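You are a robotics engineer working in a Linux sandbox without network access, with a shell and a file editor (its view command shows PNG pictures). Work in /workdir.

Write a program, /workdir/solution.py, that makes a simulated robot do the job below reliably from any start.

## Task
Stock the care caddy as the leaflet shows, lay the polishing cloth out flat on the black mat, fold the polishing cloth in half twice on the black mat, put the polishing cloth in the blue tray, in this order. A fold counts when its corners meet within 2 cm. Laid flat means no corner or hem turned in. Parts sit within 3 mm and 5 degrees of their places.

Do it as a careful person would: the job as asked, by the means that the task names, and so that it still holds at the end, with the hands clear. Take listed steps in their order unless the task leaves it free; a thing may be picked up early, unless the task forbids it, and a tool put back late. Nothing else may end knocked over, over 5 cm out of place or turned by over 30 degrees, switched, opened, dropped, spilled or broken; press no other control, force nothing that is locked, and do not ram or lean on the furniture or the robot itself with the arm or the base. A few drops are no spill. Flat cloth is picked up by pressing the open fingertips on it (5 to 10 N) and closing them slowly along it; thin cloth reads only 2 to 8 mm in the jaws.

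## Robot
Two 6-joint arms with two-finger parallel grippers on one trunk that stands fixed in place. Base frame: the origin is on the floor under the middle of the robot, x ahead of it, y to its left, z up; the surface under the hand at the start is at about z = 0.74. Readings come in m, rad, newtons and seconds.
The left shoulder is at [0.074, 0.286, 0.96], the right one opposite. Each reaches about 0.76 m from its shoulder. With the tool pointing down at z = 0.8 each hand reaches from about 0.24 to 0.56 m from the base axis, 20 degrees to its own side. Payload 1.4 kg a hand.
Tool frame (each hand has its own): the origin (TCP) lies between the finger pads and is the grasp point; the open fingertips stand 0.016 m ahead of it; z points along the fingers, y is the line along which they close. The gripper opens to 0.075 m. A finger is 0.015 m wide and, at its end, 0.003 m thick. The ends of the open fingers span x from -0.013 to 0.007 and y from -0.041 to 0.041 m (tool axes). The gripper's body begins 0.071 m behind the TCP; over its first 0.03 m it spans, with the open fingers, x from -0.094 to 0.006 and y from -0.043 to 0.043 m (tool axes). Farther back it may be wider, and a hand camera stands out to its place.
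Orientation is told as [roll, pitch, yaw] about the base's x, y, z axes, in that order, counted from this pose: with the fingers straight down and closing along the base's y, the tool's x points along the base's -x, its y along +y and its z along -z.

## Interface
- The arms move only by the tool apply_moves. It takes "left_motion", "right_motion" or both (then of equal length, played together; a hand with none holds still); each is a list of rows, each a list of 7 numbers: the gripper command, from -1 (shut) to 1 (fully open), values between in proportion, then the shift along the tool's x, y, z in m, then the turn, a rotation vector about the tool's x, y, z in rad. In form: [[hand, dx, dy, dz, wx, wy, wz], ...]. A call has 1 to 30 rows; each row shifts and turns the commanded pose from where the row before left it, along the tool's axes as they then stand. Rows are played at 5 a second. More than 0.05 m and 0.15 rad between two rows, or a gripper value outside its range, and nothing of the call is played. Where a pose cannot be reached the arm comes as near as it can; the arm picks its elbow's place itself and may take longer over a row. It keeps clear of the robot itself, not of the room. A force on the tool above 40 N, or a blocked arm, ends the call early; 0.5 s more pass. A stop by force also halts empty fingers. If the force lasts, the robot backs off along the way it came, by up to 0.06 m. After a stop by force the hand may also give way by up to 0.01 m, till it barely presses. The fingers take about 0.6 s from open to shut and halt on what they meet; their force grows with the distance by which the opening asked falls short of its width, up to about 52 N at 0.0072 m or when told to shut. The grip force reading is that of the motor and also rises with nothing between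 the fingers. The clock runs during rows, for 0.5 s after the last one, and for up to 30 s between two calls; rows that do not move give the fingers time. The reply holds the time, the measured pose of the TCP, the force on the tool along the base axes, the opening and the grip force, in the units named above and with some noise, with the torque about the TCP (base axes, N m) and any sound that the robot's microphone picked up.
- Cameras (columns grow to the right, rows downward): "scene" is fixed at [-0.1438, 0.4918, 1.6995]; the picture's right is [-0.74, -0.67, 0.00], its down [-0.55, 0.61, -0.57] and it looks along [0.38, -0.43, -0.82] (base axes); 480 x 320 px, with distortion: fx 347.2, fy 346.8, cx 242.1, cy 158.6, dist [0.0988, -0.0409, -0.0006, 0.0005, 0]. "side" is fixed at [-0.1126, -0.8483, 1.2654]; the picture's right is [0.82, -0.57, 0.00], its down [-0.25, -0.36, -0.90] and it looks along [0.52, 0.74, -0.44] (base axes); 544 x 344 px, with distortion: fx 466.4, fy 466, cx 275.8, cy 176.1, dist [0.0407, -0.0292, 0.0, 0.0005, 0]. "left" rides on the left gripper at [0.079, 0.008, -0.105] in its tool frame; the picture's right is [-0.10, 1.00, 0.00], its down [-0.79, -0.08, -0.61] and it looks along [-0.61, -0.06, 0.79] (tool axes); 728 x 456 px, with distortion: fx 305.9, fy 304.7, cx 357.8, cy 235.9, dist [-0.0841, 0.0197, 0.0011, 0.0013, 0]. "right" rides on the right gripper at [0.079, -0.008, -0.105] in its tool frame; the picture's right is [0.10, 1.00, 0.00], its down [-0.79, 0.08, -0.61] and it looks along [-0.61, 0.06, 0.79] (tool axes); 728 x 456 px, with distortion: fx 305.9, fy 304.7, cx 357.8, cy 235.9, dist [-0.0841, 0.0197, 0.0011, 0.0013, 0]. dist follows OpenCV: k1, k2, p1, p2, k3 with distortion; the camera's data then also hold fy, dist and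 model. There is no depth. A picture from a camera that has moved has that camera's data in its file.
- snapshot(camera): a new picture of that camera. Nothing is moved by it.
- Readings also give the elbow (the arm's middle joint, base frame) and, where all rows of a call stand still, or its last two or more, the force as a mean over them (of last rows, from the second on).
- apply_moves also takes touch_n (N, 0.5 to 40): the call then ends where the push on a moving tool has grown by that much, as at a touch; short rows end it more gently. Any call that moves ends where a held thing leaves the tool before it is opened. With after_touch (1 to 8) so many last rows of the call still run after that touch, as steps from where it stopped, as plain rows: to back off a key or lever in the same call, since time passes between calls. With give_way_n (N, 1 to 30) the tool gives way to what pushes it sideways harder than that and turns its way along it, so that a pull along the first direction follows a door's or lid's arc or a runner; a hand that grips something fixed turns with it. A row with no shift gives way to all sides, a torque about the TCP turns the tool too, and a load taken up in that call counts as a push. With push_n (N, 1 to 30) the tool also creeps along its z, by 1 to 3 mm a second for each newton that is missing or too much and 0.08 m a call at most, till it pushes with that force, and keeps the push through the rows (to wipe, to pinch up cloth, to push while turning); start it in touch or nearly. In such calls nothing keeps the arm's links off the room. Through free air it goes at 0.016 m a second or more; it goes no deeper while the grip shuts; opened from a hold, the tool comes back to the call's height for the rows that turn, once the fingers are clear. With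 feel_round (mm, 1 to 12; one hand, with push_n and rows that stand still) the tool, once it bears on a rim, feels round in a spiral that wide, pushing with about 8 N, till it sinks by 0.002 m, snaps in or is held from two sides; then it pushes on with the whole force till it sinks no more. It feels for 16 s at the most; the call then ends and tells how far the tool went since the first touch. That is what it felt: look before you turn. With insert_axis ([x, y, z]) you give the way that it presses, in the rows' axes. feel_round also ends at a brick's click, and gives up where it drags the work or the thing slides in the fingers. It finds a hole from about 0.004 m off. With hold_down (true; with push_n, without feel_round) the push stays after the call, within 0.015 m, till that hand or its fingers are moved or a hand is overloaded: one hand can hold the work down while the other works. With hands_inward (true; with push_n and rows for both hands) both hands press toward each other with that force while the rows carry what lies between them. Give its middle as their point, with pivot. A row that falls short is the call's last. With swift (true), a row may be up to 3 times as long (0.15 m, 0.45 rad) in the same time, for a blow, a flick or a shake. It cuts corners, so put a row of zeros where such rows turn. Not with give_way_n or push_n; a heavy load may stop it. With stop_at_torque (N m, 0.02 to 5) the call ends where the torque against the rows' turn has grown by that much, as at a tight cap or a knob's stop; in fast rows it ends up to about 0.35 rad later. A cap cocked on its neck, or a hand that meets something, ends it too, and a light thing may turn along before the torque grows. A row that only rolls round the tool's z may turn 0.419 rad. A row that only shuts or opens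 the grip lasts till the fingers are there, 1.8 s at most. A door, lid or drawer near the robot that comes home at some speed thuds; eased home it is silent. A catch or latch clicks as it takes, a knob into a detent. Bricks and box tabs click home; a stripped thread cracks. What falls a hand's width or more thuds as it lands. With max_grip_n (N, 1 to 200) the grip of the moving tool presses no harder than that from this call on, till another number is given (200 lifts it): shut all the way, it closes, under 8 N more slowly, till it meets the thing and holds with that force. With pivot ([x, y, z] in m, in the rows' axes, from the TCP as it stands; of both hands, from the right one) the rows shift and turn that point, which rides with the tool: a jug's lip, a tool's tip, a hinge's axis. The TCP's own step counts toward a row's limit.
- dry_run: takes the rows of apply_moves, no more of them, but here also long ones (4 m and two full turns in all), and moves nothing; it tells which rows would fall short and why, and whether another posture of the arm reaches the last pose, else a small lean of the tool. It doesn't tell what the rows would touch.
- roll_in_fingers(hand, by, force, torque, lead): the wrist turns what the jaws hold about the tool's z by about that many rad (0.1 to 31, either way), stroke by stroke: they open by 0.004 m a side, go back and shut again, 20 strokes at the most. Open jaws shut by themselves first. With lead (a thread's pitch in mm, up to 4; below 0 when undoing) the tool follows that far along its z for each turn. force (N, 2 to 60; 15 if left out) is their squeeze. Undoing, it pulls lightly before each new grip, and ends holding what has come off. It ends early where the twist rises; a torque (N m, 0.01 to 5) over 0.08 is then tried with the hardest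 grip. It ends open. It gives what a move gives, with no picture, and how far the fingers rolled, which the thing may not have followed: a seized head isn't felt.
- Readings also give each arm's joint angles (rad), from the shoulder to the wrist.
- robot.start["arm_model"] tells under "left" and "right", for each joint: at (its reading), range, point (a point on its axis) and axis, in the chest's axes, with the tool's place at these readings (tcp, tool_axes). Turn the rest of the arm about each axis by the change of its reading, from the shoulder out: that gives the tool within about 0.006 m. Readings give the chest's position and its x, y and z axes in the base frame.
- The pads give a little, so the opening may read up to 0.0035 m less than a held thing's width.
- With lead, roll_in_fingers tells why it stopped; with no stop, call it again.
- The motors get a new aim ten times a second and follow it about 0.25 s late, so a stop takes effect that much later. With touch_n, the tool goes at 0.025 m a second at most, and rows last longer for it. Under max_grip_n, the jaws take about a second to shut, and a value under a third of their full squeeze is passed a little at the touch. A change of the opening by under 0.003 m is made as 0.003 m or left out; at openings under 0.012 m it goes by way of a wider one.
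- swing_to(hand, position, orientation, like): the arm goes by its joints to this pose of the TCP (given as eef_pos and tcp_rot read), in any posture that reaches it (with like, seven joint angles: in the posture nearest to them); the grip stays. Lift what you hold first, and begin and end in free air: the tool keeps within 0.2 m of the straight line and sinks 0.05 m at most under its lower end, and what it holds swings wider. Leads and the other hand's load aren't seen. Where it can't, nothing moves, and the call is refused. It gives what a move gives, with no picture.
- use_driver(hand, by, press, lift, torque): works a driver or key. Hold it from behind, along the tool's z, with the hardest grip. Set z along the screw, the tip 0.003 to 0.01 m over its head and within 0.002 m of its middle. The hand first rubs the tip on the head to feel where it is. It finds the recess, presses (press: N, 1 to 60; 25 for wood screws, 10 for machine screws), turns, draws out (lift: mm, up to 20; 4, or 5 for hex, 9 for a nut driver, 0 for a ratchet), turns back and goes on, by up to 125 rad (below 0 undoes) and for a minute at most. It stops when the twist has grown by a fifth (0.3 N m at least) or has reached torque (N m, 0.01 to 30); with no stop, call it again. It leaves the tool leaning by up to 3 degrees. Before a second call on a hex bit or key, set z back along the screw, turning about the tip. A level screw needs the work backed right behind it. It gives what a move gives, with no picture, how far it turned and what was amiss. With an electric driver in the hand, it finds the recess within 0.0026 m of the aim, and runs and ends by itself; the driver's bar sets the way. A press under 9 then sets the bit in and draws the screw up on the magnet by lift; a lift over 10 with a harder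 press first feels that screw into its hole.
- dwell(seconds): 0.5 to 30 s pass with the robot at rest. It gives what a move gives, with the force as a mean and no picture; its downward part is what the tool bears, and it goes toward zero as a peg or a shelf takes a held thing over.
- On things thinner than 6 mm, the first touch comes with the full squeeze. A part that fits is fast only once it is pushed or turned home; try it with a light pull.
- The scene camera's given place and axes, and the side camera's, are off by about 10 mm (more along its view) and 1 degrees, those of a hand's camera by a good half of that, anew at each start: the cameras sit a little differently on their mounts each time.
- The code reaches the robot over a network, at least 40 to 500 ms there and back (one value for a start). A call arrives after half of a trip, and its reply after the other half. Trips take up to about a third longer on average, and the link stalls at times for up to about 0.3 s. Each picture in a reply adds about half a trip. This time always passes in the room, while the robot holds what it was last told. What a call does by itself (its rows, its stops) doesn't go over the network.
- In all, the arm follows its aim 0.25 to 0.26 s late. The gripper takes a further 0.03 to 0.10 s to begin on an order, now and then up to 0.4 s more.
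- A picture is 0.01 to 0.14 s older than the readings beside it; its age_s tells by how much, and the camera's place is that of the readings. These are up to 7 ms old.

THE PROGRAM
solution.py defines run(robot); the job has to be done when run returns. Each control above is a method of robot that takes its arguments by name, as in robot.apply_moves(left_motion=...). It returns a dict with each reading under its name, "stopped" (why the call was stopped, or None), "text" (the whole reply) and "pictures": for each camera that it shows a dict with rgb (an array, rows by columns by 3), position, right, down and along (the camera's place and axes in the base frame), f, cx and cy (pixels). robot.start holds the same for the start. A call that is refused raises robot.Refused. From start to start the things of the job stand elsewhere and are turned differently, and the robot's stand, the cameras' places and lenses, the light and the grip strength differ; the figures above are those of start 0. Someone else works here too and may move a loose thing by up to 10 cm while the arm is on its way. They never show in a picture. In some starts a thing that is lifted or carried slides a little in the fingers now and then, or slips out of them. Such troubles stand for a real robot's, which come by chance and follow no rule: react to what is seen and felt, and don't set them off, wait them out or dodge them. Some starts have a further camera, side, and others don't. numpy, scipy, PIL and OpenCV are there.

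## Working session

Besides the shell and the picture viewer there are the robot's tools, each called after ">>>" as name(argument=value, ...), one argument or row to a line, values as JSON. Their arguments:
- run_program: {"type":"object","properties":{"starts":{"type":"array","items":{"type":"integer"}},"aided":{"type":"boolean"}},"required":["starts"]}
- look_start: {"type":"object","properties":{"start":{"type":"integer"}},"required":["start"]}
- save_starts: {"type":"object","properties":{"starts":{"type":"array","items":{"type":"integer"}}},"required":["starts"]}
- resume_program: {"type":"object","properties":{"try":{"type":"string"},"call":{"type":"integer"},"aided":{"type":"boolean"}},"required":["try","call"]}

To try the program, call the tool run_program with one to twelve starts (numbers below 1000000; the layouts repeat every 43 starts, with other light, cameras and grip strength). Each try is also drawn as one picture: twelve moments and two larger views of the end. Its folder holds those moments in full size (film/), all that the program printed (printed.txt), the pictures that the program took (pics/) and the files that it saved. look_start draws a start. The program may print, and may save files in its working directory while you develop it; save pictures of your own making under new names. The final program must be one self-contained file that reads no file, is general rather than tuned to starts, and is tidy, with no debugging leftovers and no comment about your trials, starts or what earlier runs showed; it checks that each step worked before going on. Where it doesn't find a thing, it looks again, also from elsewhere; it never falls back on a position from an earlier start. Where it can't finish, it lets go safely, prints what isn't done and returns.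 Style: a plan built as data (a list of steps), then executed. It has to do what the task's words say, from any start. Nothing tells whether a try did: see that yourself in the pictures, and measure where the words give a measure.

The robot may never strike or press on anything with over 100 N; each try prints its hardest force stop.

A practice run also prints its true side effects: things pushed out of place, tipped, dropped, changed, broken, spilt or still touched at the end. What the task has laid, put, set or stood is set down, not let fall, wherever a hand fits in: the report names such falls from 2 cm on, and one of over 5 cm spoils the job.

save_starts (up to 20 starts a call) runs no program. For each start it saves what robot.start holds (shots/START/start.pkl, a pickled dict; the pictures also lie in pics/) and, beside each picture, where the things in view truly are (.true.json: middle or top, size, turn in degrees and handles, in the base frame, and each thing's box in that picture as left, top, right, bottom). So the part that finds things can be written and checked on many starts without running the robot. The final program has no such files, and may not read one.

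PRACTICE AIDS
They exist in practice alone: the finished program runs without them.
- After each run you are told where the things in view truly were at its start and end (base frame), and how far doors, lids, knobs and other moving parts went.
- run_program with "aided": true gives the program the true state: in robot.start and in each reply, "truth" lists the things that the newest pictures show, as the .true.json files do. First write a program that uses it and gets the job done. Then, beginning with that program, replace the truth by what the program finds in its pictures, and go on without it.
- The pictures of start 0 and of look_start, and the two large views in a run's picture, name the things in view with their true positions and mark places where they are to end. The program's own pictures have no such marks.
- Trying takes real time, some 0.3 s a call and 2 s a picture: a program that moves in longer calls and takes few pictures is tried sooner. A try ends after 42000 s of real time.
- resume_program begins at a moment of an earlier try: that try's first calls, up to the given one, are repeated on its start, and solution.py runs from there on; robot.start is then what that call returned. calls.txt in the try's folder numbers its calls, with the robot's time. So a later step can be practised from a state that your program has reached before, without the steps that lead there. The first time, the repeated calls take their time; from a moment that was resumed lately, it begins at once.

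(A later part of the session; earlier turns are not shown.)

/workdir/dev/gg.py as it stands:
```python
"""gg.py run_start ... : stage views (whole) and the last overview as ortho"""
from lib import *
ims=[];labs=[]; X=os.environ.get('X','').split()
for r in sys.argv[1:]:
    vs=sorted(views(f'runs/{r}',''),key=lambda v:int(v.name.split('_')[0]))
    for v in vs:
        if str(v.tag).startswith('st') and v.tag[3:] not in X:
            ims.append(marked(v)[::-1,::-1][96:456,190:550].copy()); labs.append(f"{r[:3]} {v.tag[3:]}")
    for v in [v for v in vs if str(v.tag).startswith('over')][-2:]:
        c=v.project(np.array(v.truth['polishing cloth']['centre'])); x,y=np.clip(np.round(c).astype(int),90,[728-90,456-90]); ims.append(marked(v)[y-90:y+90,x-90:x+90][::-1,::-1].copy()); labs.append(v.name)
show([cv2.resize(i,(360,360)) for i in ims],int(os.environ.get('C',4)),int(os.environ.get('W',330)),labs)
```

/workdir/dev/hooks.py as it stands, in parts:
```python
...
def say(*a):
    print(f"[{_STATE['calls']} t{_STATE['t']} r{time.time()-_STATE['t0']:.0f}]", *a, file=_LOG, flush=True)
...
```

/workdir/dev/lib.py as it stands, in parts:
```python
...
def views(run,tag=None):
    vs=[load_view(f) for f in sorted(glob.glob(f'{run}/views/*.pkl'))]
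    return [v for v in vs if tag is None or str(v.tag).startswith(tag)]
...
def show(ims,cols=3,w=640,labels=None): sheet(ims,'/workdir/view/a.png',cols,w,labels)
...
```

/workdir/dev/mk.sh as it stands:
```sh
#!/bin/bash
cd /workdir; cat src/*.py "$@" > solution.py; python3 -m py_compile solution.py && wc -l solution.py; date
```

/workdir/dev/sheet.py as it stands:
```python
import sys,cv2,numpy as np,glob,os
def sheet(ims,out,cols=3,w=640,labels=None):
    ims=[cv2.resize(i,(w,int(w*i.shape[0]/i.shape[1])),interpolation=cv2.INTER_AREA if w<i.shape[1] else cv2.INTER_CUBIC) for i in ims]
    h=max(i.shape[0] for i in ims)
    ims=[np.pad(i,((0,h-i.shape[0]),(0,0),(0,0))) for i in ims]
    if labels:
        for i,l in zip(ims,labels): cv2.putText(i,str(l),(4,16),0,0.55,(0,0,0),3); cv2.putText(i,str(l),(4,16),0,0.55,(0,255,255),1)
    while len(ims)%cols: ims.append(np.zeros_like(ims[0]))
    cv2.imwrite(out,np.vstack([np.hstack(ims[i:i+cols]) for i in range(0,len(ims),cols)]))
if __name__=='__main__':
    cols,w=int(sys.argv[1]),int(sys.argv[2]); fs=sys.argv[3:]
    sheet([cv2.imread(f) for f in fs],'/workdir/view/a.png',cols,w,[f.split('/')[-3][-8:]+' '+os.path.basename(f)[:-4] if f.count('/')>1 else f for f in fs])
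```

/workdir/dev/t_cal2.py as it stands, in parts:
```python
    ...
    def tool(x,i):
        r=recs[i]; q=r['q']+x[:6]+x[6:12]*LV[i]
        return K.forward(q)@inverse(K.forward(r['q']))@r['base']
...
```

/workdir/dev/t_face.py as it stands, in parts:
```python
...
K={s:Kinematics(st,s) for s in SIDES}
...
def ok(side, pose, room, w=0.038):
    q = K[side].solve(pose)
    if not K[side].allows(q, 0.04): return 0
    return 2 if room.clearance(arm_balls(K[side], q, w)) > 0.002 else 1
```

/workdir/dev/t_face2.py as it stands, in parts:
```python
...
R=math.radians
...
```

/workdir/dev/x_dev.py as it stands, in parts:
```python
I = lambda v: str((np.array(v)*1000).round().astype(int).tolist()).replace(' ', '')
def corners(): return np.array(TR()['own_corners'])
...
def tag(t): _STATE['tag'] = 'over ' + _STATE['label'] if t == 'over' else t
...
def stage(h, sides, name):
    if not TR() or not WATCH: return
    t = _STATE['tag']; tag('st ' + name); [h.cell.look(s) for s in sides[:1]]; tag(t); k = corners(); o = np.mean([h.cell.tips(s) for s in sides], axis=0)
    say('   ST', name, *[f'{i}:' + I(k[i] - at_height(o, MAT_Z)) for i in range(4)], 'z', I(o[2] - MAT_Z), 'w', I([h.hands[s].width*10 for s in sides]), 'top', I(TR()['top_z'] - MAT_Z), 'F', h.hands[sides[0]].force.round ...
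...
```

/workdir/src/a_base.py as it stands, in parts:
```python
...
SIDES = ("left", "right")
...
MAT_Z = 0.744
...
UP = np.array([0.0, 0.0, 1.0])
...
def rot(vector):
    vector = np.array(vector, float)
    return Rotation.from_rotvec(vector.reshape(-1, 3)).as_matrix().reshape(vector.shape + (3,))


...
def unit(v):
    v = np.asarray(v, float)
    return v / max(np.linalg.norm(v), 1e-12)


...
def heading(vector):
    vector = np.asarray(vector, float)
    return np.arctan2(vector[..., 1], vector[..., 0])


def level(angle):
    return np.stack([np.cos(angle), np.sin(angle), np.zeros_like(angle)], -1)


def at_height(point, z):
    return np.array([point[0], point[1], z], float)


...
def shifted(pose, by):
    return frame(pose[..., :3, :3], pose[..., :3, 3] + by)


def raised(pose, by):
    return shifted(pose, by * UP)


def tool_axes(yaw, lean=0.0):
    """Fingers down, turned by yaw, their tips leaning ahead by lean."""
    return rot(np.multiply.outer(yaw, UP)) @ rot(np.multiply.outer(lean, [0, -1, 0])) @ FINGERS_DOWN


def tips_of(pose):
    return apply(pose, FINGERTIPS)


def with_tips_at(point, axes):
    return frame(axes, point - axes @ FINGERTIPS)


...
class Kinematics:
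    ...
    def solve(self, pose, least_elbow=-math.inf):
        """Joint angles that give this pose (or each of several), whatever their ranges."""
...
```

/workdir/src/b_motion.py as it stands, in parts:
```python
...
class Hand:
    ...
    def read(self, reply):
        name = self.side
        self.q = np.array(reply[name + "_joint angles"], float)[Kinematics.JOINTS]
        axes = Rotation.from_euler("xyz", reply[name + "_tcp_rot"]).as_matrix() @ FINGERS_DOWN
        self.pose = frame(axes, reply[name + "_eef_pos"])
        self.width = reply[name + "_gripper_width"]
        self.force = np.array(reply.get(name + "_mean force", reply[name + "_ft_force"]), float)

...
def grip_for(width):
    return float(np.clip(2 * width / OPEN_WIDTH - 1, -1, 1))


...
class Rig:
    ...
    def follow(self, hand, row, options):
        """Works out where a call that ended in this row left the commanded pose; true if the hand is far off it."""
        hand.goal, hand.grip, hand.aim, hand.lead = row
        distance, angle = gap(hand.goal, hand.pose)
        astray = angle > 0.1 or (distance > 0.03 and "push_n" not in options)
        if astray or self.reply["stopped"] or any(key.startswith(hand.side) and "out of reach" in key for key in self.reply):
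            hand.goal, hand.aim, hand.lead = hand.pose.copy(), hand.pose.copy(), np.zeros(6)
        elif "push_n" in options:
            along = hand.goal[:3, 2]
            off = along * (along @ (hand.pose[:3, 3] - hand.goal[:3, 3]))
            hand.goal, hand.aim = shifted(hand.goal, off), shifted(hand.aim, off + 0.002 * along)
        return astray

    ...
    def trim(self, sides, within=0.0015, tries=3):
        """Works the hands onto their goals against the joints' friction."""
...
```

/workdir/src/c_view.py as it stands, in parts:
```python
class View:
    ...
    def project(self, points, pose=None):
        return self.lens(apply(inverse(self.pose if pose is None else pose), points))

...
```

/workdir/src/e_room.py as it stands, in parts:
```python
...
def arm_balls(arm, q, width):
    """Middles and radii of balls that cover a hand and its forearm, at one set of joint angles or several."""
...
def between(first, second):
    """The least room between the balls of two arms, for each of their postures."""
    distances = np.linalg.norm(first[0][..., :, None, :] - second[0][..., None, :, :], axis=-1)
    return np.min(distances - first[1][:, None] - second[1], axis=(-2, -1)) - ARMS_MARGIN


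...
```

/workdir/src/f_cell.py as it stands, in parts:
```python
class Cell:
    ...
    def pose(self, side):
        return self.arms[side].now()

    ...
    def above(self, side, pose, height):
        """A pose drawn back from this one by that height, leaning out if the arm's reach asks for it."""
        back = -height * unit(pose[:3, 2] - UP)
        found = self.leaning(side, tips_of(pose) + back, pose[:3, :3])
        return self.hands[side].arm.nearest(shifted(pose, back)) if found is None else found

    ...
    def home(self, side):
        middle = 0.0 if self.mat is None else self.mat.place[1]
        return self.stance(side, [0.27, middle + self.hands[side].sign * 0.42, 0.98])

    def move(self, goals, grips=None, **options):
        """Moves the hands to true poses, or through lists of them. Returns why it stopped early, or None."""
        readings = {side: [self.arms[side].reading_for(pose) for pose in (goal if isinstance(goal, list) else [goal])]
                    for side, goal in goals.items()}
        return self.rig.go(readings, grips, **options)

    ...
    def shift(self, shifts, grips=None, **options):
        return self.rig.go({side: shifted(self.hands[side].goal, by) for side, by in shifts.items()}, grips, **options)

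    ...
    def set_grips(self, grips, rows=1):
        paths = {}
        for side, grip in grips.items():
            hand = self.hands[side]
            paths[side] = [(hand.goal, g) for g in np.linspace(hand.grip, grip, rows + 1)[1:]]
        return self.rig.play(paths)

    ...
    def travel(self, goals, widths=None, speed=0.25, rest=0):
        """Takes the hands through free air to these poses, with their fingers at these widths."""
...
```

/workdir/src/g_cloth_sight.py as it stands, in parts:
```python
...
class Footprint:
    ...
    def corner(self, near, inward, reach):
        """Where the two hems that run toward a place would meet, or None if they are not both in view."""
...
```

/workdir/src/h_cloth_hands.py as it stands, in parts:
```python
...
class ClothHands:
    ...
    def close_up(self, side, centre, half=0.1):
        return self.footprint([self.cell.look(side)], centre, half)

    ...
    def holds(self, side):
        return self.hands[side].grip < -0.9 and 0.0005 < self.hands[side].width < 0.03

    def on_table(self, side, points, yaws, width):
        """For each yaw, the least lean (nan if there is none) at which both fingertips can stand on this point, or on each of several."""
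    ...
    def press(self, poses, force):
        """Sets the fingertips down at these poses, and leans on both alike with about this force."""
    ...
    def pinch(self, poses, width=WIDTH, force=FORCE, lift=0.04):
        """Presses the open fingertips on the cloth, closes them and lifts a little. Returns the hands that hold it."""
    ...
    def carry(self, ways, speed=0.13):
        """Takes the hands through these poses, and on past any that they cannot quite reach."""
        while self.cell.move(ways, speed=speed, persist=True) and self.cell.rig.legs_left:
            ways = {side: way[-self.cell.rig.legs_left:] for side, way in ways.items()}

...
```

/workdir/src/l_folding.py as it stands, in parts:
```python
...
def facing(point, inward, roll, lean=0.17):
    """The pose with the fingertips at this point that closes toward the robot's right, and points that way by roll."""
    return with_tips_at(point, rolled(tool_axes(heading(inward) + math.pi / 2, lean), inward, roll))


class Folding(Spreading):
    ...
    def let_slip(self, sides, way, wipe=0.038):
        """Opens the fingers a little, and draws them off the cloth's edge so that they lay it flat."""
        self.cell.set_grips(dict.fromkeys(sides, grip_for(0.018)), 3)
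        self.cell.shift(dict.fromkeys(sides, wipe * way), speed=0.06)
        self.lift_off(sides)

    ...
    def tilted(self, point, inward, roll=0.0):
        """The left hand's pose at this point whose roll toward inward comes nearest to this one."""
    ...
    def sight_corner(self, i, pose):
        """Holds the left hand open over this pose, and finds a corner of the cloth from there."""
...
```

```bash
cd /workdir; cat dev/t_face.py | head -20; cat > dev/t_arch.py <<'E'
from t_face2 import *
import lib
Y=np.array([0,1.,0])
def fac(point,inward,roll,lean=0.17): return with_tips_at(point, rot(np.multiply.outer(roll, np.cross(inward, UP))) @ tool_axes(heading(inward)+math.pi/2, lean))
for m in sorted(rooms):
    room=rooms[m]; xe=max(m[0]-0.135,0.31); cy=np.clip(0,m[1]-0.02,m[1]+0.02); o=f'{m} xe {xe:.3f}'
    edge=np.array([xe+0.141-0.045,cy+0.142,MAT_Z]); inw=-Y; r=1.05; W=0.03
    jaws=edge+(W/2+0.003)*(math.sin(r)*UP+math.cos(r)*inw)
    L=fac(jaws+0.015*inw+0.003*UP,inw,r); o+=f" L {ok('left',L,room,W)}"
    Lb=arm_balls(K['left'],K['left'].solve(L),W)
    for inset in (0.04,0.06,0.08):
        o+=f' | {inset*1000:.0f}:'
        for askew in (0,0.3):
            res=[]
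            for lean in range(0,61,5):
                p=with_tips_at(edge+inset*inw,tool_axes(math.pi/2-askew,R(lean)))
                if ok('right',p,room,0.06)==2 and ok('right',shifted(p,0.025*UP),room,0.06)==2: res.append((lean,1000*(0.025+between(Lb,arm_balls(K['right'],K['right'].solve(p),0.05)))))
            o+=' '+(f"{res[0][0]}:{res[0][1]:.0f}..{res[-1][0]}:{res[-1][1]:.0f}" if res else '-')
    print(o)
E
./py dev/t_arch.py
```

```text
import sys,pickle,json,glob,numpy as np,math,types
S=types.ModuleType('S'); sys.modules['S']=S
exec(''.join(open(f).read() for f in sorted(glob.glob('/workdir/src/*.py'))),S.__dict__)
globals().update({k:v for k,v in S.__dict__.items() if not k.startswith('__')})
np.set_printoptions(precision=2,suppress=True,linewidth=200)
st=pickle.load(open('/workdir/shots/0/start.pkl','rb'))
K={s:Kinematics(st,s) for s in SIDES}
print(K['left'].range)
def truth(s):
    th={}
    for f in glob.glob(f'/workdir/shots/{s}/pics/*.true.json'):
        for t in json.load(open(f))['things']: th[t['name']]=t
    return th
if __name__=='__main__':
    th=truth(0)
    for k,v in th.items(): print(k,{a:b for a,b in v.items() if a not in('name','box')})
    print([ (p.name,p.__dict__) for p in PARTS])
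def face(point, psi, roll, flip, bank=0.0):
    d = level(psi); z = math.sin(roll)*d - math.cos(roll)*UP; y = flip*(math.cos(roll)*d + math.sin(roll)*UP)
    return with_tips_at(point, np.column_stack([np.cross(y, z), y, z]) @ rot([0, 0, bank]))
[[-2.58  3.02]
 [-1.54  2.06]
 [ 0.5   3.05]
 [-1.54  1.54]
 [ 0.03  3.11]
 [-2.06  2.06]]
(0.353, -0.12) xe 0.310 L 2 | 40: 0:-31..45:21 0:-35..45:19 | 60: 0:-12..45:35 0:-17..45:29 | 80: 0:0..45:52 0:-4..45:44
(0.353, -0.07) xe 0.310 L 2 | 40: 5:-20..45:21 5:-24..45:19 | 60: 0:-12..45:35 0:-17..45:29 | 80: 0:1..45:52 0:-4..45:44
(0.353, -0.02) xe 0.310 L 2 | 40: 15:2..45:21 15:-2..45:19 | 60: 10:9..45:35 10:4..45:29 | 80: 5:11..45:52 5:7..45:44
(0.353, 0.03) xe 0.310 L 2 | 40: 15:2..45:21 15:-2..45:19 | 60: 10:9..45:35 10:4..45:29 | 80: 5:11..45:52 10:17..45:44
(0.353, 0.08) xe 0.310 L 2 | 40: 25:14..45:21 25:12..45:19 | 60: 25:25..45:35 20:15..45:29 | 80: 20:38..45:52 15:26..45:44
(0.353, 0.13) xe 0.310 L 2 | 40: 35:18..45:21 35:16..45:19 | 60: 35:30..45:35 30:20..45:29 | 80: 30:44..45:52 25:32..45:44
(0.403, -0.12) xe 0.310 L 2 | 40: 0:-31..45:21 0:-35..45:19 | 60: 0:-12..45:35 0:-17..45:29 | 80: 0:0..45:52 0:-4..45:44
(0.403, -0.07) xe 0.310 L 1 | 40: 5:-20..45:21 5:-24..45:19 | 60: 0:-12..45:35 0:-17..45:29 | 80: 0:1..45:52 0:-4..45:44
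(0.403, -0.02) xe 0.310 L 2 | 40: 15:2..45:21 15:-2..45:19 | 60: 10:9..45:35 10:4..45:29 | 80: 5:11..45:52 5:7..45:44
(0.403, 0.03) xe 0.310 L 2 | 40: 15:2..45:21 15:-2..45:19 | 60: 10:9..45:35 10:4..45:29 | 80: 5:11..45:52 10:17..45:44
(0.403, 0.08) xe 0.310 L 2 | 40: 25:14..45:21 25:12..45:19 | 60: 25:25..45:35 20:15..45:29 | 80: 20:38..45:52 15:26..45:44
(0.453, -0.12) xe 0.318 L 2 | 40: 0:-31..45:21 0:-35..45:19 | 60: 0:-12..45:35 0:-17..45:29 | 80: 0:0..45:52 0:-4..45:44
(0.453, -0.07) xe 0.318 L 2 | 40: 5:-20..45:21 5:-24..45:19 | 60: 0:-12..45:35 0:-17..45:29 | 80: 0:1..45:52 0:-4..45:44
(0.453, -0.02) xe 0.318 L 1 | 40: 15:2..45:21 15:-2..45:19 | 60: 10:9..45:35 10:4..45:29 | 80: 5:11..45:52 10:17..45:44
(0.453, 0.03) xe 0.318 L 2 | 40: 20:11..45:21 15:-2..45:19 | 60: 15:18..45:35 15:13..45:29 | 80: 10:22..45:52 10:17..45:44
(0.503, -0.02) xe 0.368 L 2 | 40: 25:14..45:21 25:12..45:19 | 60: 20:23..45:35 20:15..45:29 | 80: 20:38..45:52 15:26..45:44
(0.503, 0.08) xe 0.368 L 2 | 40: 40:20..45:21 35:16..45:19 | 60: 35:30..45:35 30:20..45:29 | 80: 30:44..45:52 25:32..45:44
```

```bash
cd /workdir; cat runs/140_start5/log.txt | cut -c1-200; tail -32 runs/140_start5/calls.log | cut -c1-260 | sed 's/l tips.*| r/r/'; sed -n 1,60p src/e_calibration.py
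```

```text
[158 t280.8 r8] STATE Fr open 0.5 area 0.0421 sides [146,289,142,291] fill 0.987 dent 1 yaw -0 box [146,292] mat 1 MEET {21:10,30:4} z [7,1,2,9]
[165 t295.4 r63]       tilt 0.13 z 3.06 F [-2.   1.2 11. ] T [-0.01  0.2   0.03] xy [393,82]
[167 t298.6 r83]       tilt 4.31 z 6.30 F [ 0.2 -0.8 11.4] T [-0.03  0.44  0.03] xy [392,82]
[168 t300.2 r92]       tilt 2.30 z 4.83 F [-1.4  0.8  9.3] T [0.03 0.32 0.01] xy [393,83]
[169 t301.8 r102]       tilt -0.10 z 3.25 F [-1.4  0.6  8.7] T [-0.03  0.11  0.04] xy [393,83]
[170 t303.3 r114]       tilt -1.19 z 3.46 F [-3.9  1.  10.2] T [-0.02 -0.34 -0.02] xy [393,82]
[172 t306.5 r143]       tilt -3.88 z 5.50 F [-1.3 -0.8 11.2] T [-0.09 -0.43  0.  ] xy [394,82]
[172 t306.5 r143]    level at -0.42
[175 t311.2 r190]       tilt -0.56 z 3.44 F [-1.1 -0.5  9.6] T [-0.03 -0.22 -0.01] xy [394,82]
[176 t311.2 r194]    ST level 0:[28,-278,7] 1:[40,6,1] 2:[36,7,1] 3:[32,-278,9] z 3 w [694] top 9 F [-1. -1. 10.]
[178 t314.1 r215]    ST hump 0:[30,-275,6] 1:[24,7,1] 2:[16,9,2] 3:[34,-274,7] z 3 w [265] top 25 F [ 1. -1.  9.]
[178 t314.1 r215]       tilt 0.47 z 3.43 F [ 1.2 -0.6  9.3] T [ 0.03  0.11 -0.03] xy [391,80]
[181 t318.2 r233]    ST arch 0:[28,-294,7] 1:[21,-9,1] 2:[15,-7,4] 3:[32,-292,8] z 61 w [748] top 26 F [ 0.  0. -0.]
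[181 t318.2 r233]    moved [[0,4,0],[-18,5,0],[-14,5,2],[0,6,-1]]
[187 t331.5 r270]       tilt 0.08 z 3.91 F [-3.1  1.4 20.5] T [ 0.13  0.27 -0.08] xy [392,-178]
[189 t334.7 r287]       tilt 3.35 z 5.83 F [-5.2  0.8 18.1] T [ 0.11 -0.68  0.05] xy [400,-179]
[190 t336.2 r297]       tilt 2.32 z 4.99 F [-4.2  1.3 18.3] T [ 0.15 -0.65  0.1 ] xy [400,-179]
[191 t337.8 r305]       tilt 0.20 z 3.98 F [-2.   1.1 17.7] T [ 0.11 -0.03 -0.02] xy [400,-179]
[192 t339.4 r313]       tilt -1.41 z 4.81 F [ 0.4  1.1 19.8] T [ 0.08  0.69 -0.07] xy [400,-178]
[194 t342.5 r332]       tilt -3.97 z 6.58 F [-0.2  0.9 17.9] T [0.08 0.69 0.  ] xy [400,-178]
[194 t342.5 r332]    level at 0.28
[197 t347.2 r358]       tilt 0.20 z 4.38 F [-2.8  1.5 16.5] T [0.11 0.   0.04] xy [401,-179]
[198 t347.2 r362]    ST level 0:[31,-14,1] 1:[26,271,1] 2:[19,274,2] 3:[34,-12,6] z 4 w [696] top 18 F [-3.  1. 17.]
[200 t350.1 r383]    ST hump 0:[12,-16,1] 1:[37,266,1] 2:[33,268,2] 3:[13,-13,5] z 4 w [263] top 24 F [-1.  2. 18.]
[200 t350.1 r383]       tilt -0.68 z 4.04 F [-0.7  1.5 17.6] T [ 0.08  0.21 -0.03] xy [395,-179]
[203 t354.7 r409]    ST arch 0:[21,-2,3] 1:[40,282,1] 2:[37,283,2] 3:[24,2,4] z 65 w [750] top 18 F [-0. -0. -0.]
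[203 t354.7 r409]    moved [[-9,-5,-4],[17,-6,0],[20,-7,-2],[-10,-3,-4]]
[203 t354.7 r409] END
165 295.4 go r tips [267,-485,238] aim [3,-1,-1] F [-0.2,0.6,-0.5] w 74.6 tilt -5 |
166 297.0 go r tips [267,-485,237] aim [3,-2,-1] F [-0.3,0.6,-0.7] w 74.6 tilt -5 |
167 298.6 go r tips [267,-485,237] aim [3,-2,-1] F [-0.6,0.7,-0.6] w 74.6 tilt -5 |
168 300.2 go r tips [267,-485,238] aim [3,-1,-1] F [-0.6,0.8,-0.4] w 74.6 tilt -5 |
169 301.8 go r tips [267,-485,238] aim [3,-1,-1] F [-0.8,0.6,-0.5] w 74.6 tilt -3 |
170 303.3 go r tips [267,-485,238] aim [3,-1,-1] F [-0.7,0.7,-0.3] w 74.6 tilt -3 |
171 304.9 go r tips [267,-485,238] aim [3,-1,-1] F [-0.3,0.5,-0.7] w 74.6 tilt -3 |
172 306.5 go r tips [267,-485,238] aim [3,-1,-1] F [-0.5,0.6,-0.6] w 74.6 tilt -3 |
173 308.0 go r tips [267,-485,238] aim [3,-1,-1] F [-0.5,0.3,-0.3] w 74.6 tilt -3 |
174 309.6 go r tips [267,-485,238] aim [3,-1,-1] F [-0.8,0.4,-0.6] w 74.6 tilt -3 |
175 311.2 go r tips [267,-485,238] aim [3,-1,-1] F [-1.0,0.4,-0.2] w 74.6 tilt -3 |
177 314.1 rockhump r tips [267,-485,238] aim [3,-1,-1] F [0.2,0.6,-0.3] w 74.6 tilt -3 |
179 316.6 go r tips [267,-486,238] aim [3,-1,-2] F [-0.2,0.2,-0.6] w 74.6 tilt -3 |
180 318.2 go r tips [267,-486,238] aim [3,-1,-2] F [-0.5,0.4,-0.7] w 74.6 tilt -3 |
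182 324.3 go r tips [394,-195,90] aim [-118,-276,147] F [-0.7,0.8,0.1] w 69.6 tilt -0 |
184 327.2 go r tips [392,-176,9] aim [0,-16,74] F [0.5,0.2,0.3] w 69.6 tilt -3 |
185 328.8 go r tips [392,-177,5] aim [-5,-1,-1] F [-0.2,0.8,7.1] w 69.6 tilt -3 |
186 330.2 go r tips [392,-178,4] aim [-6,0,-9] F [-2.2,0.1,13.1] w 69.6 tilt -1 |
187 331.5 go r tips [392,-178,4] aim [-5,-2,-21] F [-3.1,1.4,20.5] w 69.7 tilt 1 |
188 333.1 go r tips [398,-179,5] aim [-12,-2,-34] F [-5.0,0.5,15.7] w 69.2 tilt 47 |
189 334.7 go r tips [400,-179,6] aim [-7,1,-29] F [-5.2,0.8,18.1] w 69.2 tilt 59 |
190 336.2 go r tips [400,-179,5] aim [0,0,1] F [-4.2,1.3,18.3] w 69.2 tilt 40 |
191 337.8 go r tips [400,-179,4] aim [-1,1,4] F [-2.0,1.1,17.7] w 69.4 tilt 4 |
192 339.4 go r tips [400,-178,5] aim [-1,0,4] F [0.4,1.1,19.8] w 69.6 tilt -25 |
193 341.0 go r tips [400,-178,6] aim [-1,0,2] F [-0.7,1.4,20.2] w 69.4 tilt -69 |
194 342.5 go r tips [400,-178,7] aim [-2,0,4] F [-0.2,0.9,17.9] w 69.4 tilt -69 |
195 344.1 go r tips [401,-179,4] aim [-3,0,8] F [-2.0,0.5,16.2] w 69.6 tilt 0 |
196 345.7 go r tips [401,-179,4] aim [0,0,4] F [-3.8,1.4,20.4] w 69.6 tilt 4 |
197 347.2 go r tips [401,-179,4] aim [3,1,-1] F [-2.8,1.5,16.5] w 69.6 tilt 4 |
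199 350.1 rockhump r tips [395,-179,4] aim [10,2,9] F [-0.7,1.5,17.6] w 26.3 tilt -12 |
201 352.9 go r tips [383,-178,7] aim [5,2,1] F [0.4,0.1,-0.1] w 28.8 tilt 26 |
202 354.7 go r tips [392,-195,65] aim [-9,16,-56] F [-0.2,-0.2,-0.3] w 75.0 tilt -4 |


class ArmModel:
    """Where a hand and its camera truly are: joint offsets, sag and the camera's seat, learnt from pictures."""

    SPREAD = np.array([0.02, 0.04, 0.05, 0.05, 0.04, 0.05, 0.0015, 0.0015, 0.002] + [0.0005] * 3 + [0.01] * 3)
    USUAL_SAG = np.array([0.001, 0.0015, 0.004])
    PLAY = np.array([0.0015] * 3 + [0.004] * 3)

    def __init__(self, hand, first_view):
        self.hand, self.arm = hand, hand.arm
        self.told_mount = inverse(self.arm.first) @ first_view.told
        self.finger_mount = find_mount([first_view], self.told_mount)
        self.errors = np.zeros(len(self.SPREAD))

    def loads(self, q):
        """Weight's torque on the shoulder, the elbow and the wrist."""
        tool, points, axes = self.arm.chain(q)
        masses = [(1.2, (points[1] + points[2]) / 2), (1.0, (points[2] + points[3]) / 2),
                  (0.4, points[4]), (0.9, (points[5] + tool[:3, 3]) / 2)]
        return np.array([sum(axes[j] @ np.cross(at - points[j], [0, 0, -9.81 * mass]) for mass, at in masses[j - 1:])
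                         for j in (1, 2, 3)])

    def bend(self, loads, errors):
        return errors[:6] + np.r_[0, (self.USUAL_SAG + errors[6:9]) * loads, 0, 0]

    def mount(self, errors=None):
        tips = frame(np.eye(3), FINGER_TIP[0])
        return tips @ nudge((self.errors if errors is None else errors)[9:]) @ inverse(tips) @ self.finger_mount

    def true_pose(self, read, q):
        return self.arm.forward(q + self.bend(self.loads(q), self.errors)) @ inverse(self.arm.forward(q)) @ read

    def now(self):
        return self.true_pose(self.hand.pose, self.hand.q)

    def reading_for(self, pose):
        """The pose to command so that the hand truly stands at this one."""
        q = self.arm.solve(pose, self.arm.range[2, 0])
        return self.arm.nearest(self.arm.forward(q - self.bend(self.loads(q), self.errors)))

    def allows(self, q):
        return self.arm.allows(q - self.errors[:6], 0.06)

    def settle(self, view):
        """Gives a picture of this hand's camera its best known pose."""
        view.tool = self.true_pose(view.read, view.q)
        view.mount = self.mount()
        view.pose = view.tool @ view.mount

    def adopt(self, view):
        view.side, view.q, view.opening = self.hand.side, self.hand.q.copy(), self.hand.width
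        view.read = view.told @ inverse(self.told_mount)
        view.hidden = gripper_mask(view, self.finger_mount, view.opening)
        self.settle(view)
        return view


class Calibration:
    """Both arms' errors and the landmarks' places, fitted to all sightings so far."""
```

```bash
cd /workdir; python3 - <<'E'
p='src/b_motion.py'; s=open(p).read()
s=s.replace('''astray = angle > 0.1 or (distance > 0.03 and "push_n" not in options)''','''astray = angle > 0.1 or (distance > 0.03 + max(hand.force[2], 0.0) / 500 and "push_n" not in options)''')
open(p,'w').write(s)
E
cat >> dev/x_k.py <<'E'
def arch2(h, inset=0.06, beside=0.047, W=0.062, W2=0.045, F=19.0, lean=0.6, jaws=0.03, deep=0.018, clear=0.002, short=0.024, ahead_by=0.0, turn=True):
    cell, quad = h.cell, h.quad
    ahead, inward = level(quad.yaw), level(quad.yaw - math.pi/2); r = h.EDGE_ROLL
    last = h.tilted(at_height(quad.corners[1], MAT_Z) - beside*ahead - short*inward + 0.014*UP, inward, -0.35)
    goal = h.sight_corner(1, shifted(last, 0.03*ahead))
    lift = (jaws/2 + 0.003)*(math.sin(r)*UP + math.cos(r)*inward)
    def at(edge, depth, rise): return facing(edge + lift + depth*inward + rise*UP, inward, r)
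    edge = at_height(quad.corners[2], MAT_Z) - beside*ahead
    spot = with_tips_at(edge + inset*inward, tool_axes(heading(-inward), lean))
    cell.travel({'left': at(edge, -0.04, 0.06), 'right': cell.above('right', spot, 0.1)}, {'left': 0.07, 'right': W}, rest=1)
    seen = {}
    for s in SIDES:
        c = h.close_up(s, quad.corners[2], 0.12).corner(quad.corners[2], quad.inwards[2], 0.038); say('   corner', s, None if c is None else I(c - quad.corners[2]))
        seen[s] = at_height(quad.corners[2] if c is None else c, MAT_Z) - beside*ahead
    edge = seen['left']; spot = with_tips_at(seen['right'] + inset*inward, spot[:3, :3]); k0 = corners()
    h.ROUNDS = 3; h.press({'right': spot}, F); h.ROUNDS = 2; stage(h, ['right'], 'press')
    cell.set_grips({'right': grip_for(W2)}, 4); stage(h, ['right'], 'hump'); say('   moved', I(corners() - k0))
    cell.move({'left': [at(edge, -0.03, 0.03), at(edge, -0.015, clear + 0.002)]}, {'left': grip_for(jaws)}, speed=0.12, rest=1)
    cell.rig.trim(['left']); stage(h, ['left'], 'before')
    cell.move({'left': at(edge, deep, clear)}, speed=0.06, rest=1); stage(h, ['left'], 'under')
    cell.set_grips({'right': grip_for(W)}, 3)
    cell.move({'right': [raised(spot, 0.01), cell.above('right', spot, 0.07)]}, speed=0.1); stage(h, ['left'], 'freed'); say('   moved', I(corners() - k0))
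    if ahead_by: cell.shift({'left': ahead_by*ahead}, speed=0.05)
    cell.set_grips({'left': -1.0}, 6); stage(h, ['left'], 'shut')
    cell.travel({'right': cell.home('right')})
    if not turn or not h.holds('left'): return
    start, end, way = edge + ahead_by*ahead, goal - (beside - ahead_by)*ahead - short*inward + 0.014*UP, []
    for angle in np.radians([20, 35, 50, 65, 80, 95, 110, 125, 140, 152, 163]):
        reach = 0.126 * (1 - 0.12 * math.sin(2 * angle) ** 2 if angle < math.pi / 2 else 0.98)
        point = start + (0.139 - reach * math.cos(angle)) * inward + (0.005 + 0.6 * reach * math.sin(angle)) * UP
        way.append(h.tilted(point + angle / math.pi * ((end - start) @ ahead) * ahead, inward, np.clip(math.pi / 2 - angle - 0.6 * math.sin(angle), -0.6, r)))
    h.carry({"left": way[:6]}, 0.1); stage(h, ["left"], 'top')
    h.carry({"left": way[6:] + [with_tips_at(end, last[:3, :3])]}, 0.1); stage(h, ["left"], 'placed')
    h.let_slip(["left"], inward)
E
echo "141 135_start5 155 look('F');arch2(h);look('G')" >> dev/resume.txt; dev/mk.sh dev/hooks.py dev/x_dev.py dev/x_k.py
```

```text
2929 solution.py
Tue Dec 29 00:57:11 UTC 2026
```

>>> resume_program(
  try="135_start5",
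  call=155,
  aided=true,
)

```text
start 5: the program ran to its end; ended at 336 s after 32 calls; force stops 0; side effects: none; picture: runs/141_start5/film.png
truly, at the start (base frame, m): floor oil bottle middle [0.219, -0.456, 0.79], turned -174.0 degrees; beeswax jar middle [0.288, -0.432, 0.76], turned 9.0 degrees; felt buffer middle [0.3, -0.551, 0.764], turned -9.0 degrees; light stain pot middle [0.24, -0.352, 0.763], turned -49.0 degrees; dark stain pot middle [0.279, -0.297, 0.763], turned -172.0 degrees; polishing cloth middle [0.47, 0.301, 0.76], its own corners [[0.431, 0.285, 0.741], [0.487, 0.192, 0.741], [0.421, 0.252, 0.747], [0.538, 0.385, 0.743]], 22% lying open; black mat top [0.353, -0.07, 0.744], turned -90.0 degrees; tray top [0.283, 0.285, 0.744], turned -92.0 degrees; care caddy middle [0.423, -0.395, 0.753], turned -90.0 degrees; blue tray middle [0.283, 0.285, 0.75], turned -92.0 degrees; leaflet middle [0.679, -0.193, 0.873], turned -100.0 degrees
truly, at the end (base frame, m): floor oil bottle middle [0.219, -0.456, 0.79], turned -174.0 degrees; beeswax jar middle [0.288, -0.432, 0.76], turned 9.0 degrees; felt buffer middle [0.3, -0.551, 0.764], turned -9.0 degrees; light stain pot middle [0.24, -0.352, 0.763], turned -49.0 degrees; dark stain pot middle [0.279, -0.297, 0.763], turned -172.0 degrees; polishing cloth middle [0.368, -0.041, 0.748], its own corners [[0.444, -0.168, 0.75], [0.437, 0.077, 0.745], [0.434, 0.067, 0.747], [0.448, -0.167, 0.752]], 47% lying open; black mat top [0.353, -0.07, 0.744], turned -90.0 degrees; tray top [0.283, 0.285, 0.744], turned -92.0 degrees; blue tray middle [0.283, 0.285, 0.75], turned -92.0 degrees; care caddy middle [0.423, -0.395, 0.753], turned -90.0 degrees
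```

```bash
cd /workdir; cat runs/141_start5/log.txt | cut -c1-260; C=4 W=360 ./py dev/gg.py 141_start5
```

```text
[158 t280.7 r8] STATE Fr open 0.5 area 0.0421 sides [146,289,142,290] fill 0.983 dent 1 yaw -0 box [146,293] mat 1 MEET {21:10,30:4} z [7,1,2,9]
[160 t286.8 r14]    corner 1 [-4,-2,0]
[162 t293.2 r23]    corner left [3,2,0]
[163 t293.2 r25]    corner right [-1,11,0]
[171 t305.0 r94]    ST press 0:[33,-241,6] 1:[34,46,1] 2:[28,48,2] 3:[37,-240,8] z 7 w [617] top 11 F [-3. -4. 13.]
[173 t309.0 r127]    ST hump 0:[27,-243,6] 1:[41,40,1] 2:[31,43,4] 3:[31,-242,8] z 7 w [448] top 16 F [-2. -3. 12.]
[173 t309.0 r127]    moved [[16,32,-1],[19,31,0],[19,32,2],[16,33,-1]]
[176 t312.9 r162]    ST before 0:[41,-268,6] 1:[55,15,1] 2:[45,18,4] 3:[45,-267,8] z 19 w [295] top 16 F [ 0. -0.  0.]
[178 t315.4 r183]    ST under 0:[42,-237,6] 1:[56,46,1] 2:[45,48,4] 3:[46,-236,8] z 18 w [295] top 16 F [0. 1. 2.]
[181 t319.7 r217]    ST freed 0:[48,-240,6] 1:[25,10,1] 2:[22,3,3] 3:[52,-239,8] z 17 w [295] top 38 F [-0.  0.  0.]
[181 t319.7 r217]    moved [[22,28,-1],[-12,-6,0],[-5,-15,1],[22,29,-1]]
[183 t324.1 r238]    ST shut 0:[49,-239,6] 1:[26,11,1] 2:[22,3,3] 3:[53,-238,8] z 16 w [0] top 38 F [-0.  0.  0.]
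[187 t334.7 r261] STATE Gr open 0.47 area 0.0389 sides [147,249,148,290] fill 0.879 dent 8 yaw 4 box [156,284] mat 1 MEET {21:10,30:4} z [6,1,3,8]
[187 t334.7 r261] END
```

View /workdir/view/a.png

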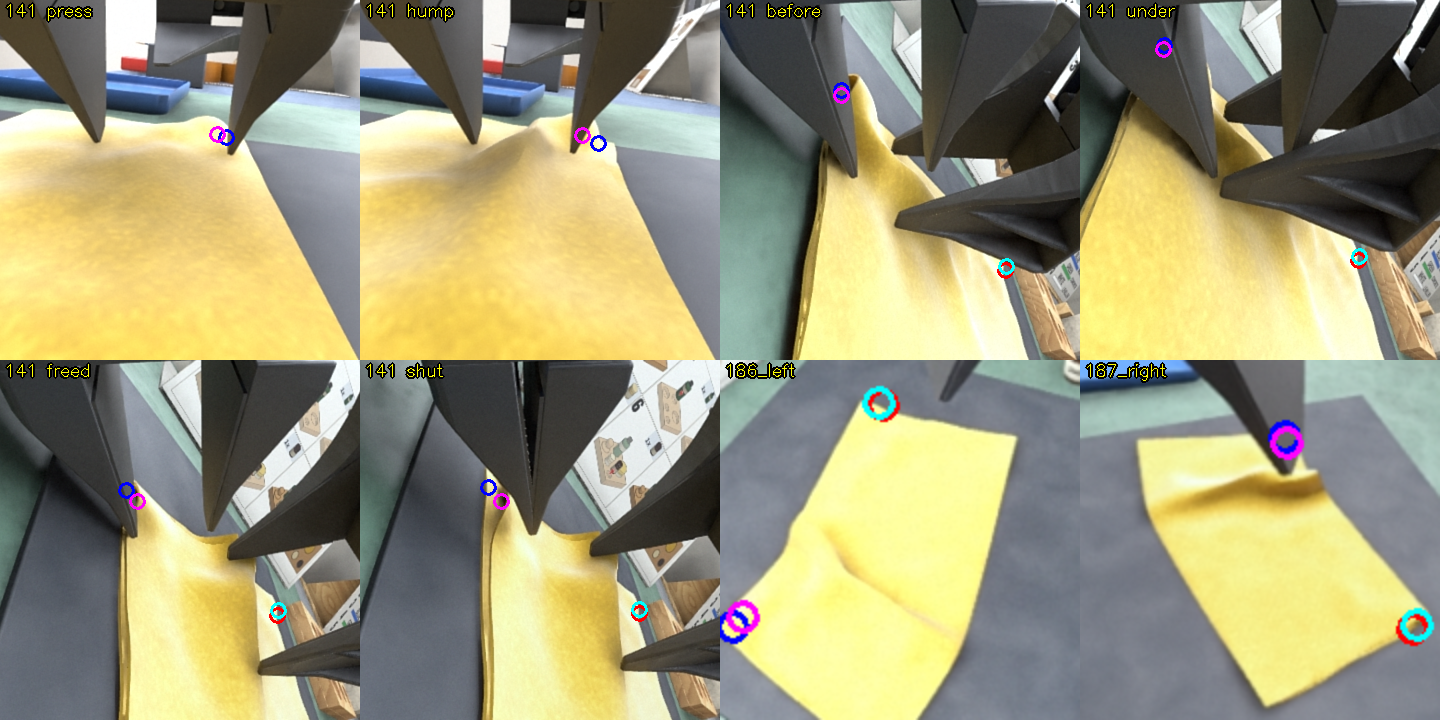

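```bash
cd /workdir; cat dev/lib.py | head -60; cat > dev/ar.py <<'E'
"""ar.py run ... : zoom on the arch views"""
from lib import *
ims=[];labs=[]; T=os.environ.get('T','arch').split()
for r in sys.argv[1:]:
  for v in sorted(views('runs/'+r,'st'),key=lambda v:int(v.name.split('_')[0])):
    if v.tag[3:] in T:
        tips=tips_of(v.tool); ax=v.tool[:3,0]*[-1,-1,0]; ax=unit(ax); c=at_height(tips,MAT_Z)+0.01*ax; ac=np.cross(UP,ax)
        # picture on the vertical plane through the edge, 0.25 mm a pixel
        u,w=np.meshgrid(np.arange(0.06,-0.06,-0.00025),np.arange(0.04,-0.025,-0.00025)); P=c+u[...,None]*ac+w[...,None]*UP
        px=v.project(P).astype(np.float32); im=cv2.remap((255*(v.rgb[...,::-1]/255.)**0.8).astype(np.uint8),px[...,0],px[...,1],cv2.INTER_CUBIC)
        for k in range(0,im.shape[0],40): im[k,:12]=(0,0,255)
        for k in range(0,im.shape[1],40): im[-12:,k]=(0,0,255)
        ims.append(im); labs.append(r[:3]+r[9:]+' '+v.name)
show(ims,int(os.environ.get('C',3)),int(os.environ.get('W',480)),labs)
E
./py dev/ar.py 136_start5 137_start5 138_start5 139_start5 140_start5; grep -h "profile\|arch \[" runs/13[6-9]_start5/log.txt | cut -c1-250
```

```text
import sys,pickle,glob,json,os
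_ns={}
for f in sorted(glob.glob('/workdir/src/*.py')): exec(compile(open(f).read(),f,'exec'),globals())
sys.path.insert(0,'/workdir/dev')
from sheet import sheet
np.set_printoptions(precision=4,suppress=True,linewidth=160)
def start(s): return pickle.load(open(f'/workdir/shots/{s}/start.pkl','rb'))
def truth(s):
    th={}
    for f in glob.glob(f'/workdir/shots/{s}/pics/*.true.json'):
        for t in json.load(open(f))['things']: th[t['name']]=t
    return th
STARTS=sorted(int(x) for x in os.listdir('/workdir/shots'))
def zoom(im,x0,y0,x1,y1,k=3,step=20,gain=1.0):
    c=cv2.resize(np.clip(im[y0:y1,x0:x1]*gain,0,255).astype(np.uint8),None,fx=k,fy=k,interpolation=cv2.INTER_CUBIC)
    for x in range(-(-x0//step)*step,x1,step):
        X=int((x-x0+.5)*k); cv2.line(c,(X,0),(X,8),(0,0,255)); cv2.putText(c,str(x),(X-12,20),0,0.38,(0,0,255))
        for y in range(-(-y0//step)*step,y1,step): cv2.circle(c,(X,int((y-y0+.5)*k)),1,(0,0,255),-1)
    for y in range(-(-y0//step)*step,y1,step):
        Y=int((y-y0+.5)*k); cv2.putText(c,str(y),(0,Y+4),0,0.38,(0,0,255))
    return c
def load_view(f):
    d=pickle.load(open(f,'rb')); v=View.__new__(View); v.__dict__.update(d); v.images={}
    v.rgb=cv2.imdecode(d['png'],1); v.hidden=np.unpackbits(d['hid'])[:v.height*v.width].reshape(v.height,v.width)>0
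    return v
def views(run,tag=None):
    vs=[load_view(f) for f in sorted(glob.glob(f'{run}/views/*.pkl'))]
    return [v for v in vs if tag is None or str(v.tag).startswith(tag)]
def marked(v):
    im=v.rgb[...,::-1].copy(); c=v.truth.get('polishing cloth')
    if c:
        for i,p in enumerate(v.project(np.array(c['own_corners']))):
            if np.isfinite(p).all() and abs(p).max()<3000: cv2.circle(im,tuple(np.round(p).astype(int)),7,[(0,0,255),(255,0,0),(255,0,255),(255,255,0)][i],2)
    return im
def ortho(vs,centre,half=0.27,z=MAT_Z+0.003,step=0.001):
    g=level_grid([*centre[:2],0],(half,half),step,z); acc=np.zeros(g.shape,np.float32); best=np.full(g.shape[:2],-9.0)
    for v in vs:
        px=v.project(g); ok=sample((~v.hidden).astype(np.float32),px)>.99
        d=g-v.pose[:3,3]; sc=np.where(ok,-np.linalg.norm(d[...,:2],axis=2),-9); up=sc>best
        acc[up]=sample(v.rgb,px)[up]; best=np.maximum(best,sc)
    return acc[...,::-1].astype(np.uint8).copy(),g
def drawtop(vs,centre,half=0.27,z=MAT_Z+0.003,tips=True):
    im,g=ortho(vs,centre,half,z); P=lambda p:(int(round((p[1]-g[0,0,1])/.001)),int(round((p[0]-g[0,0,0])/.001)))
    f=Footprint(vs,centre,half,z)
    if tips:
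        for t in f.tips(): cv2.line(im,P(t.point),P(t.point-0.015*t.inward),(0,0,255),2)
    for i,p in enumerate(vs[0].truth['polishing cloth']['own_corners']): cv2.circle(im,P(p),6,[(0,0,255),(255,0,0),(255,0,255),(255,255,0)][i],2)
    return im[::-1,::-1].copy()
def show(ims,cols=3,w=640,labels=None): sheet(ims,'/workdir/view/a.png',cols,w,labels)
class Still:
    Refused=RuntimeError
    def __init__(s,n): s.start=start(n)
def cell_at(n,mat=None):
    c=Cell(Still(n)); m=truth(n)['black mat']['top'] if mat is None else mat; c.mat=Mat([m[0],m[1],0]); return c
def virtual(c,side,pose,width,otherpose=None):
    v=View(c.rig.robot.start['pictures'][side]); v.pose=pose@c.arms[side].mount(); v.hidden=gripper_mask(v,c.arms[side].finger_mount,width)
    if otherpose is not None: v.hide_balls(*c.balls(SIDES[1-SIDES.index(side)],otherpose,width))
    return v
[174 t309.6 r136]    profile [-6,-6,-5,-5,-5,-5,-4,-4,-4,-3,-3,-3,-2,-2,-2,-2,-2,-2,-2,-2,-2,-2,-2,-2,-2,-1,-1,-1,0,0,1,2,2,3,4,5,5,6,5,5,4,3,2,1,0,0,0,0,0,2,3,3,4,4,4,4] end 50
[174 t309.6 r136]    arch [14,6,0]
[171 t306.4 r100]    profile [-5,-5,-5,-5,-4,-4,-4,-4,-4,-4,-4,-4,-4,-4,-4,-5,-5,-5,-5,-5,-5,-4,-4,-3,-2,-1,1,2,4,4,2,-1,-2,-3,-3,-4,-4,-5,-5,-4,-2,-2,-2,-2,-2,-2,-2,-1,19,28] end 38
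[171 t306.4 r100]    arch [-4,9,-4]
```

View /workdir/view/a.png

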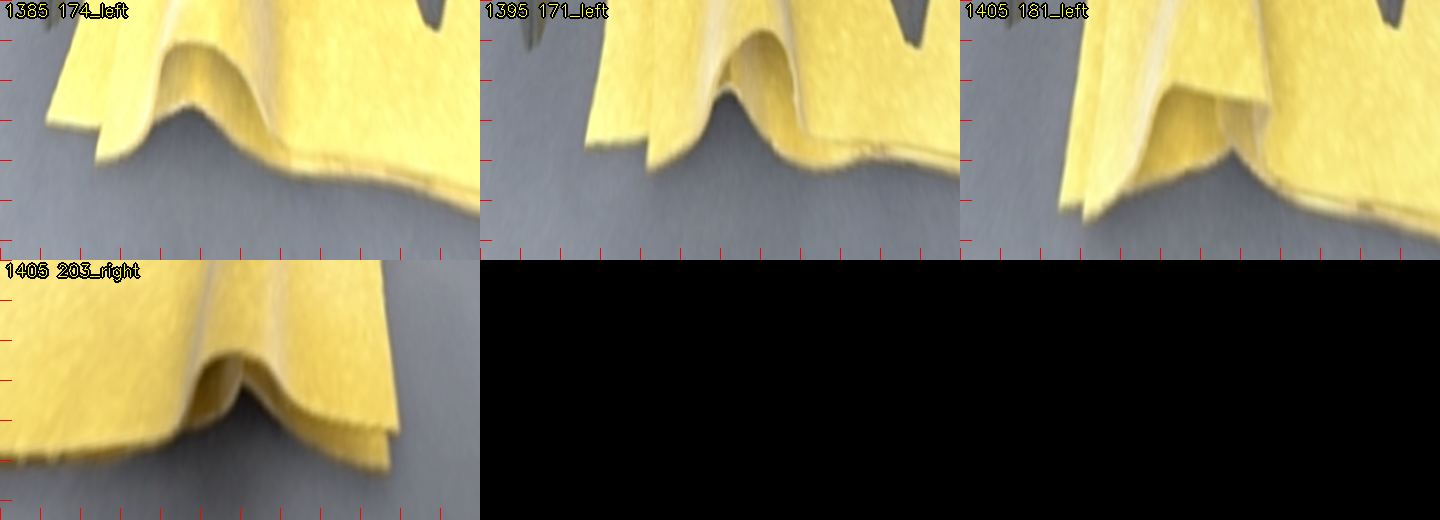

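```bash
cd /workdir; cat >> dev/x_k.py <<'E'
def turn_over(h, start, end, last, ahead, inward, high=0.6):
    way = []
    for angle in np.radians([20, 35, 50, 65, 80, 95, 110, 125, 140, 152, 163]):
        reach = 0.126 * (1 - 0.12 * math.sin(2 * angle) ** 2 if angle < math.pi / 2 else 0.98)
        point = start + (0.139 - reach * math.cos(angle)) * inward + (0.005 + high * reach * math.sin(angle)) * UP
        way.append(h.tilted(point + angle / math.pi * ((end - start) @ ahead) * ahead, inward, np.clip(math.pi / 2 - angle - 0.6 * math.sin(angle), -0.6, h.EDGE_ROLL)))
    h.carry({"left": way[:6]}, 0.1); stage(h, ["left"], 'top')
    h.carry({"left": way[6:] + [with_tips_at(end, last[:3, :3])]}, 0.1); stage(h, ["left"], 'placed')
    h.let_slip(["left"], inward)
def lift2(h, inset=0.028, W=0.042, out=0.003, F=7.0, H=0.045, lean=0.75, beside=0.03, enter=0.04, jaws=0.045, deep=0.02, clear=0.004, short=0.026, high=0.6):
    cell, quad = h.cell, h.quad
    ahead, inward = level(quad.yaw), level(quad.yaw - math.pi/2); r = h.EDGE_ROLL
    last = h.tilted(at_height(quad.corners[1], MAT_Z) - beside*ahead - short*inward + 0.014*UP, inward, -0.35)
    lift = (jaws/2 + 0.003)*(math.sin(r)*UP + math.cos(r)*inward)
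    def at(edge, depth, rise): return facing(edge + lift + depth*inward + rise*UP, inward, r)
    off = inset*inward + (W/2 - out)*ahead; point = at_height(quad.corners[3], MAT_Z) + off; yaw = heading(-inward)
    l0 = h.on_table('right', point, [yaw], W)[0]; say('   lean', round(math.degrees(l0)))
    spot = with_tips_at(point, tool_axes(yaw, l0)); edge = at_height(quad.corners[2], MAT_Z) - beside*ahead
    cell.travel({'left': at(edge - 0.02*ahead, -0.05, 0.05), 'right': cell.above('right', spot, 0.09)}, {'left': 0.07, 'right': W}, rest=1)
    c = h.close_up('right', quad.corners[3], 0.12).corner(quad.corners[3], quad.inwards[3], 0.038); say('   corner 3', I(c - quad.corners[3]))
    spot = with_tips_at(at_height(c, MAT_Z) + off, spot[:3, :3]); k0 = corners()
    if not h.pinch({'right': spot}, W, F, 0.015): return say('MISSED')
    stage(h, ['right'], 'pinched'); say('   moved', I(corners() - k0))
    held = at_height(cell.tips('right'), MAT_Z)
    cell.move({'right': with_tips_at(held + H*UP + 0.008*ahead, tool_axes(yaw, max(lean, l0)))}, speed=0.08, rest=1)
    tag('st lifted'); cloth = h.close_up('left', quad.corners[2], 0.12); c = cloth.corner(quad.corners[2], quad.inwards[2], 0.038); say('   corner 2', None if c is None else I(c - quad.corners[2]), 'moved', I(corners() - k0))
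    edge = at_height(c, MAT_Z) - beside*ahead
    first = edge + ((held - edge) @ ahead + 0.008 + enter)*ahead; say('   slide', I((edge - first) @ ahead))
    cell.move({'left': [at(first, -0.03, 0.02), at(first, -0.015, clear)]}, {'left': grip_for(jaws)}, speed=0.12, rest=1)
    cell.rig.trim(['left']); stage(h, ['left'], 'before')
    cell.move({'left': at(first, deep, clear)}, speed=0.06, rest=1); stage(h, ['left'], 'under')
    cell.move({'left': at(edge, deep, clear + 0.004)}, speed=0.06, rest=1); stage(h, ['left'], 'slid')
    cell.set_grips({'left': -1.0}, 6); stage(h, ['left'], 'shut')
    cell.set_grips({'right': grip_for(0.03)}, 3); cell.shift({'right': -0.06*cell.pose('right')[:3, 2]}, persist=True); stage(h, ['left'], 'freed')
    far = at_height(quad.corners[1], MAT_Z); cell.travel({'right': cell.home('right')})
    if not h.holds('left'): return say('EMPTY')
    goal = at_height(corners()[[0, 3]].mean(0) - k0[[0, 3]].mean(0) + far, MAT_Z)
    turn_over(h, edge, goal - beside*ahead - short*inward + 0.014*UP, last, ahead, inward, high)
E
echo "142 135_start5 155 look('F');lift2(h);look('G')" >> dev/resume.txt; dev/mk.sh dev/hooks.py dev/x_dev.py dev/x_k.py
```

```text
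2967 solution.py
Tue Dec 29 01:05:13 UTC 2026
```

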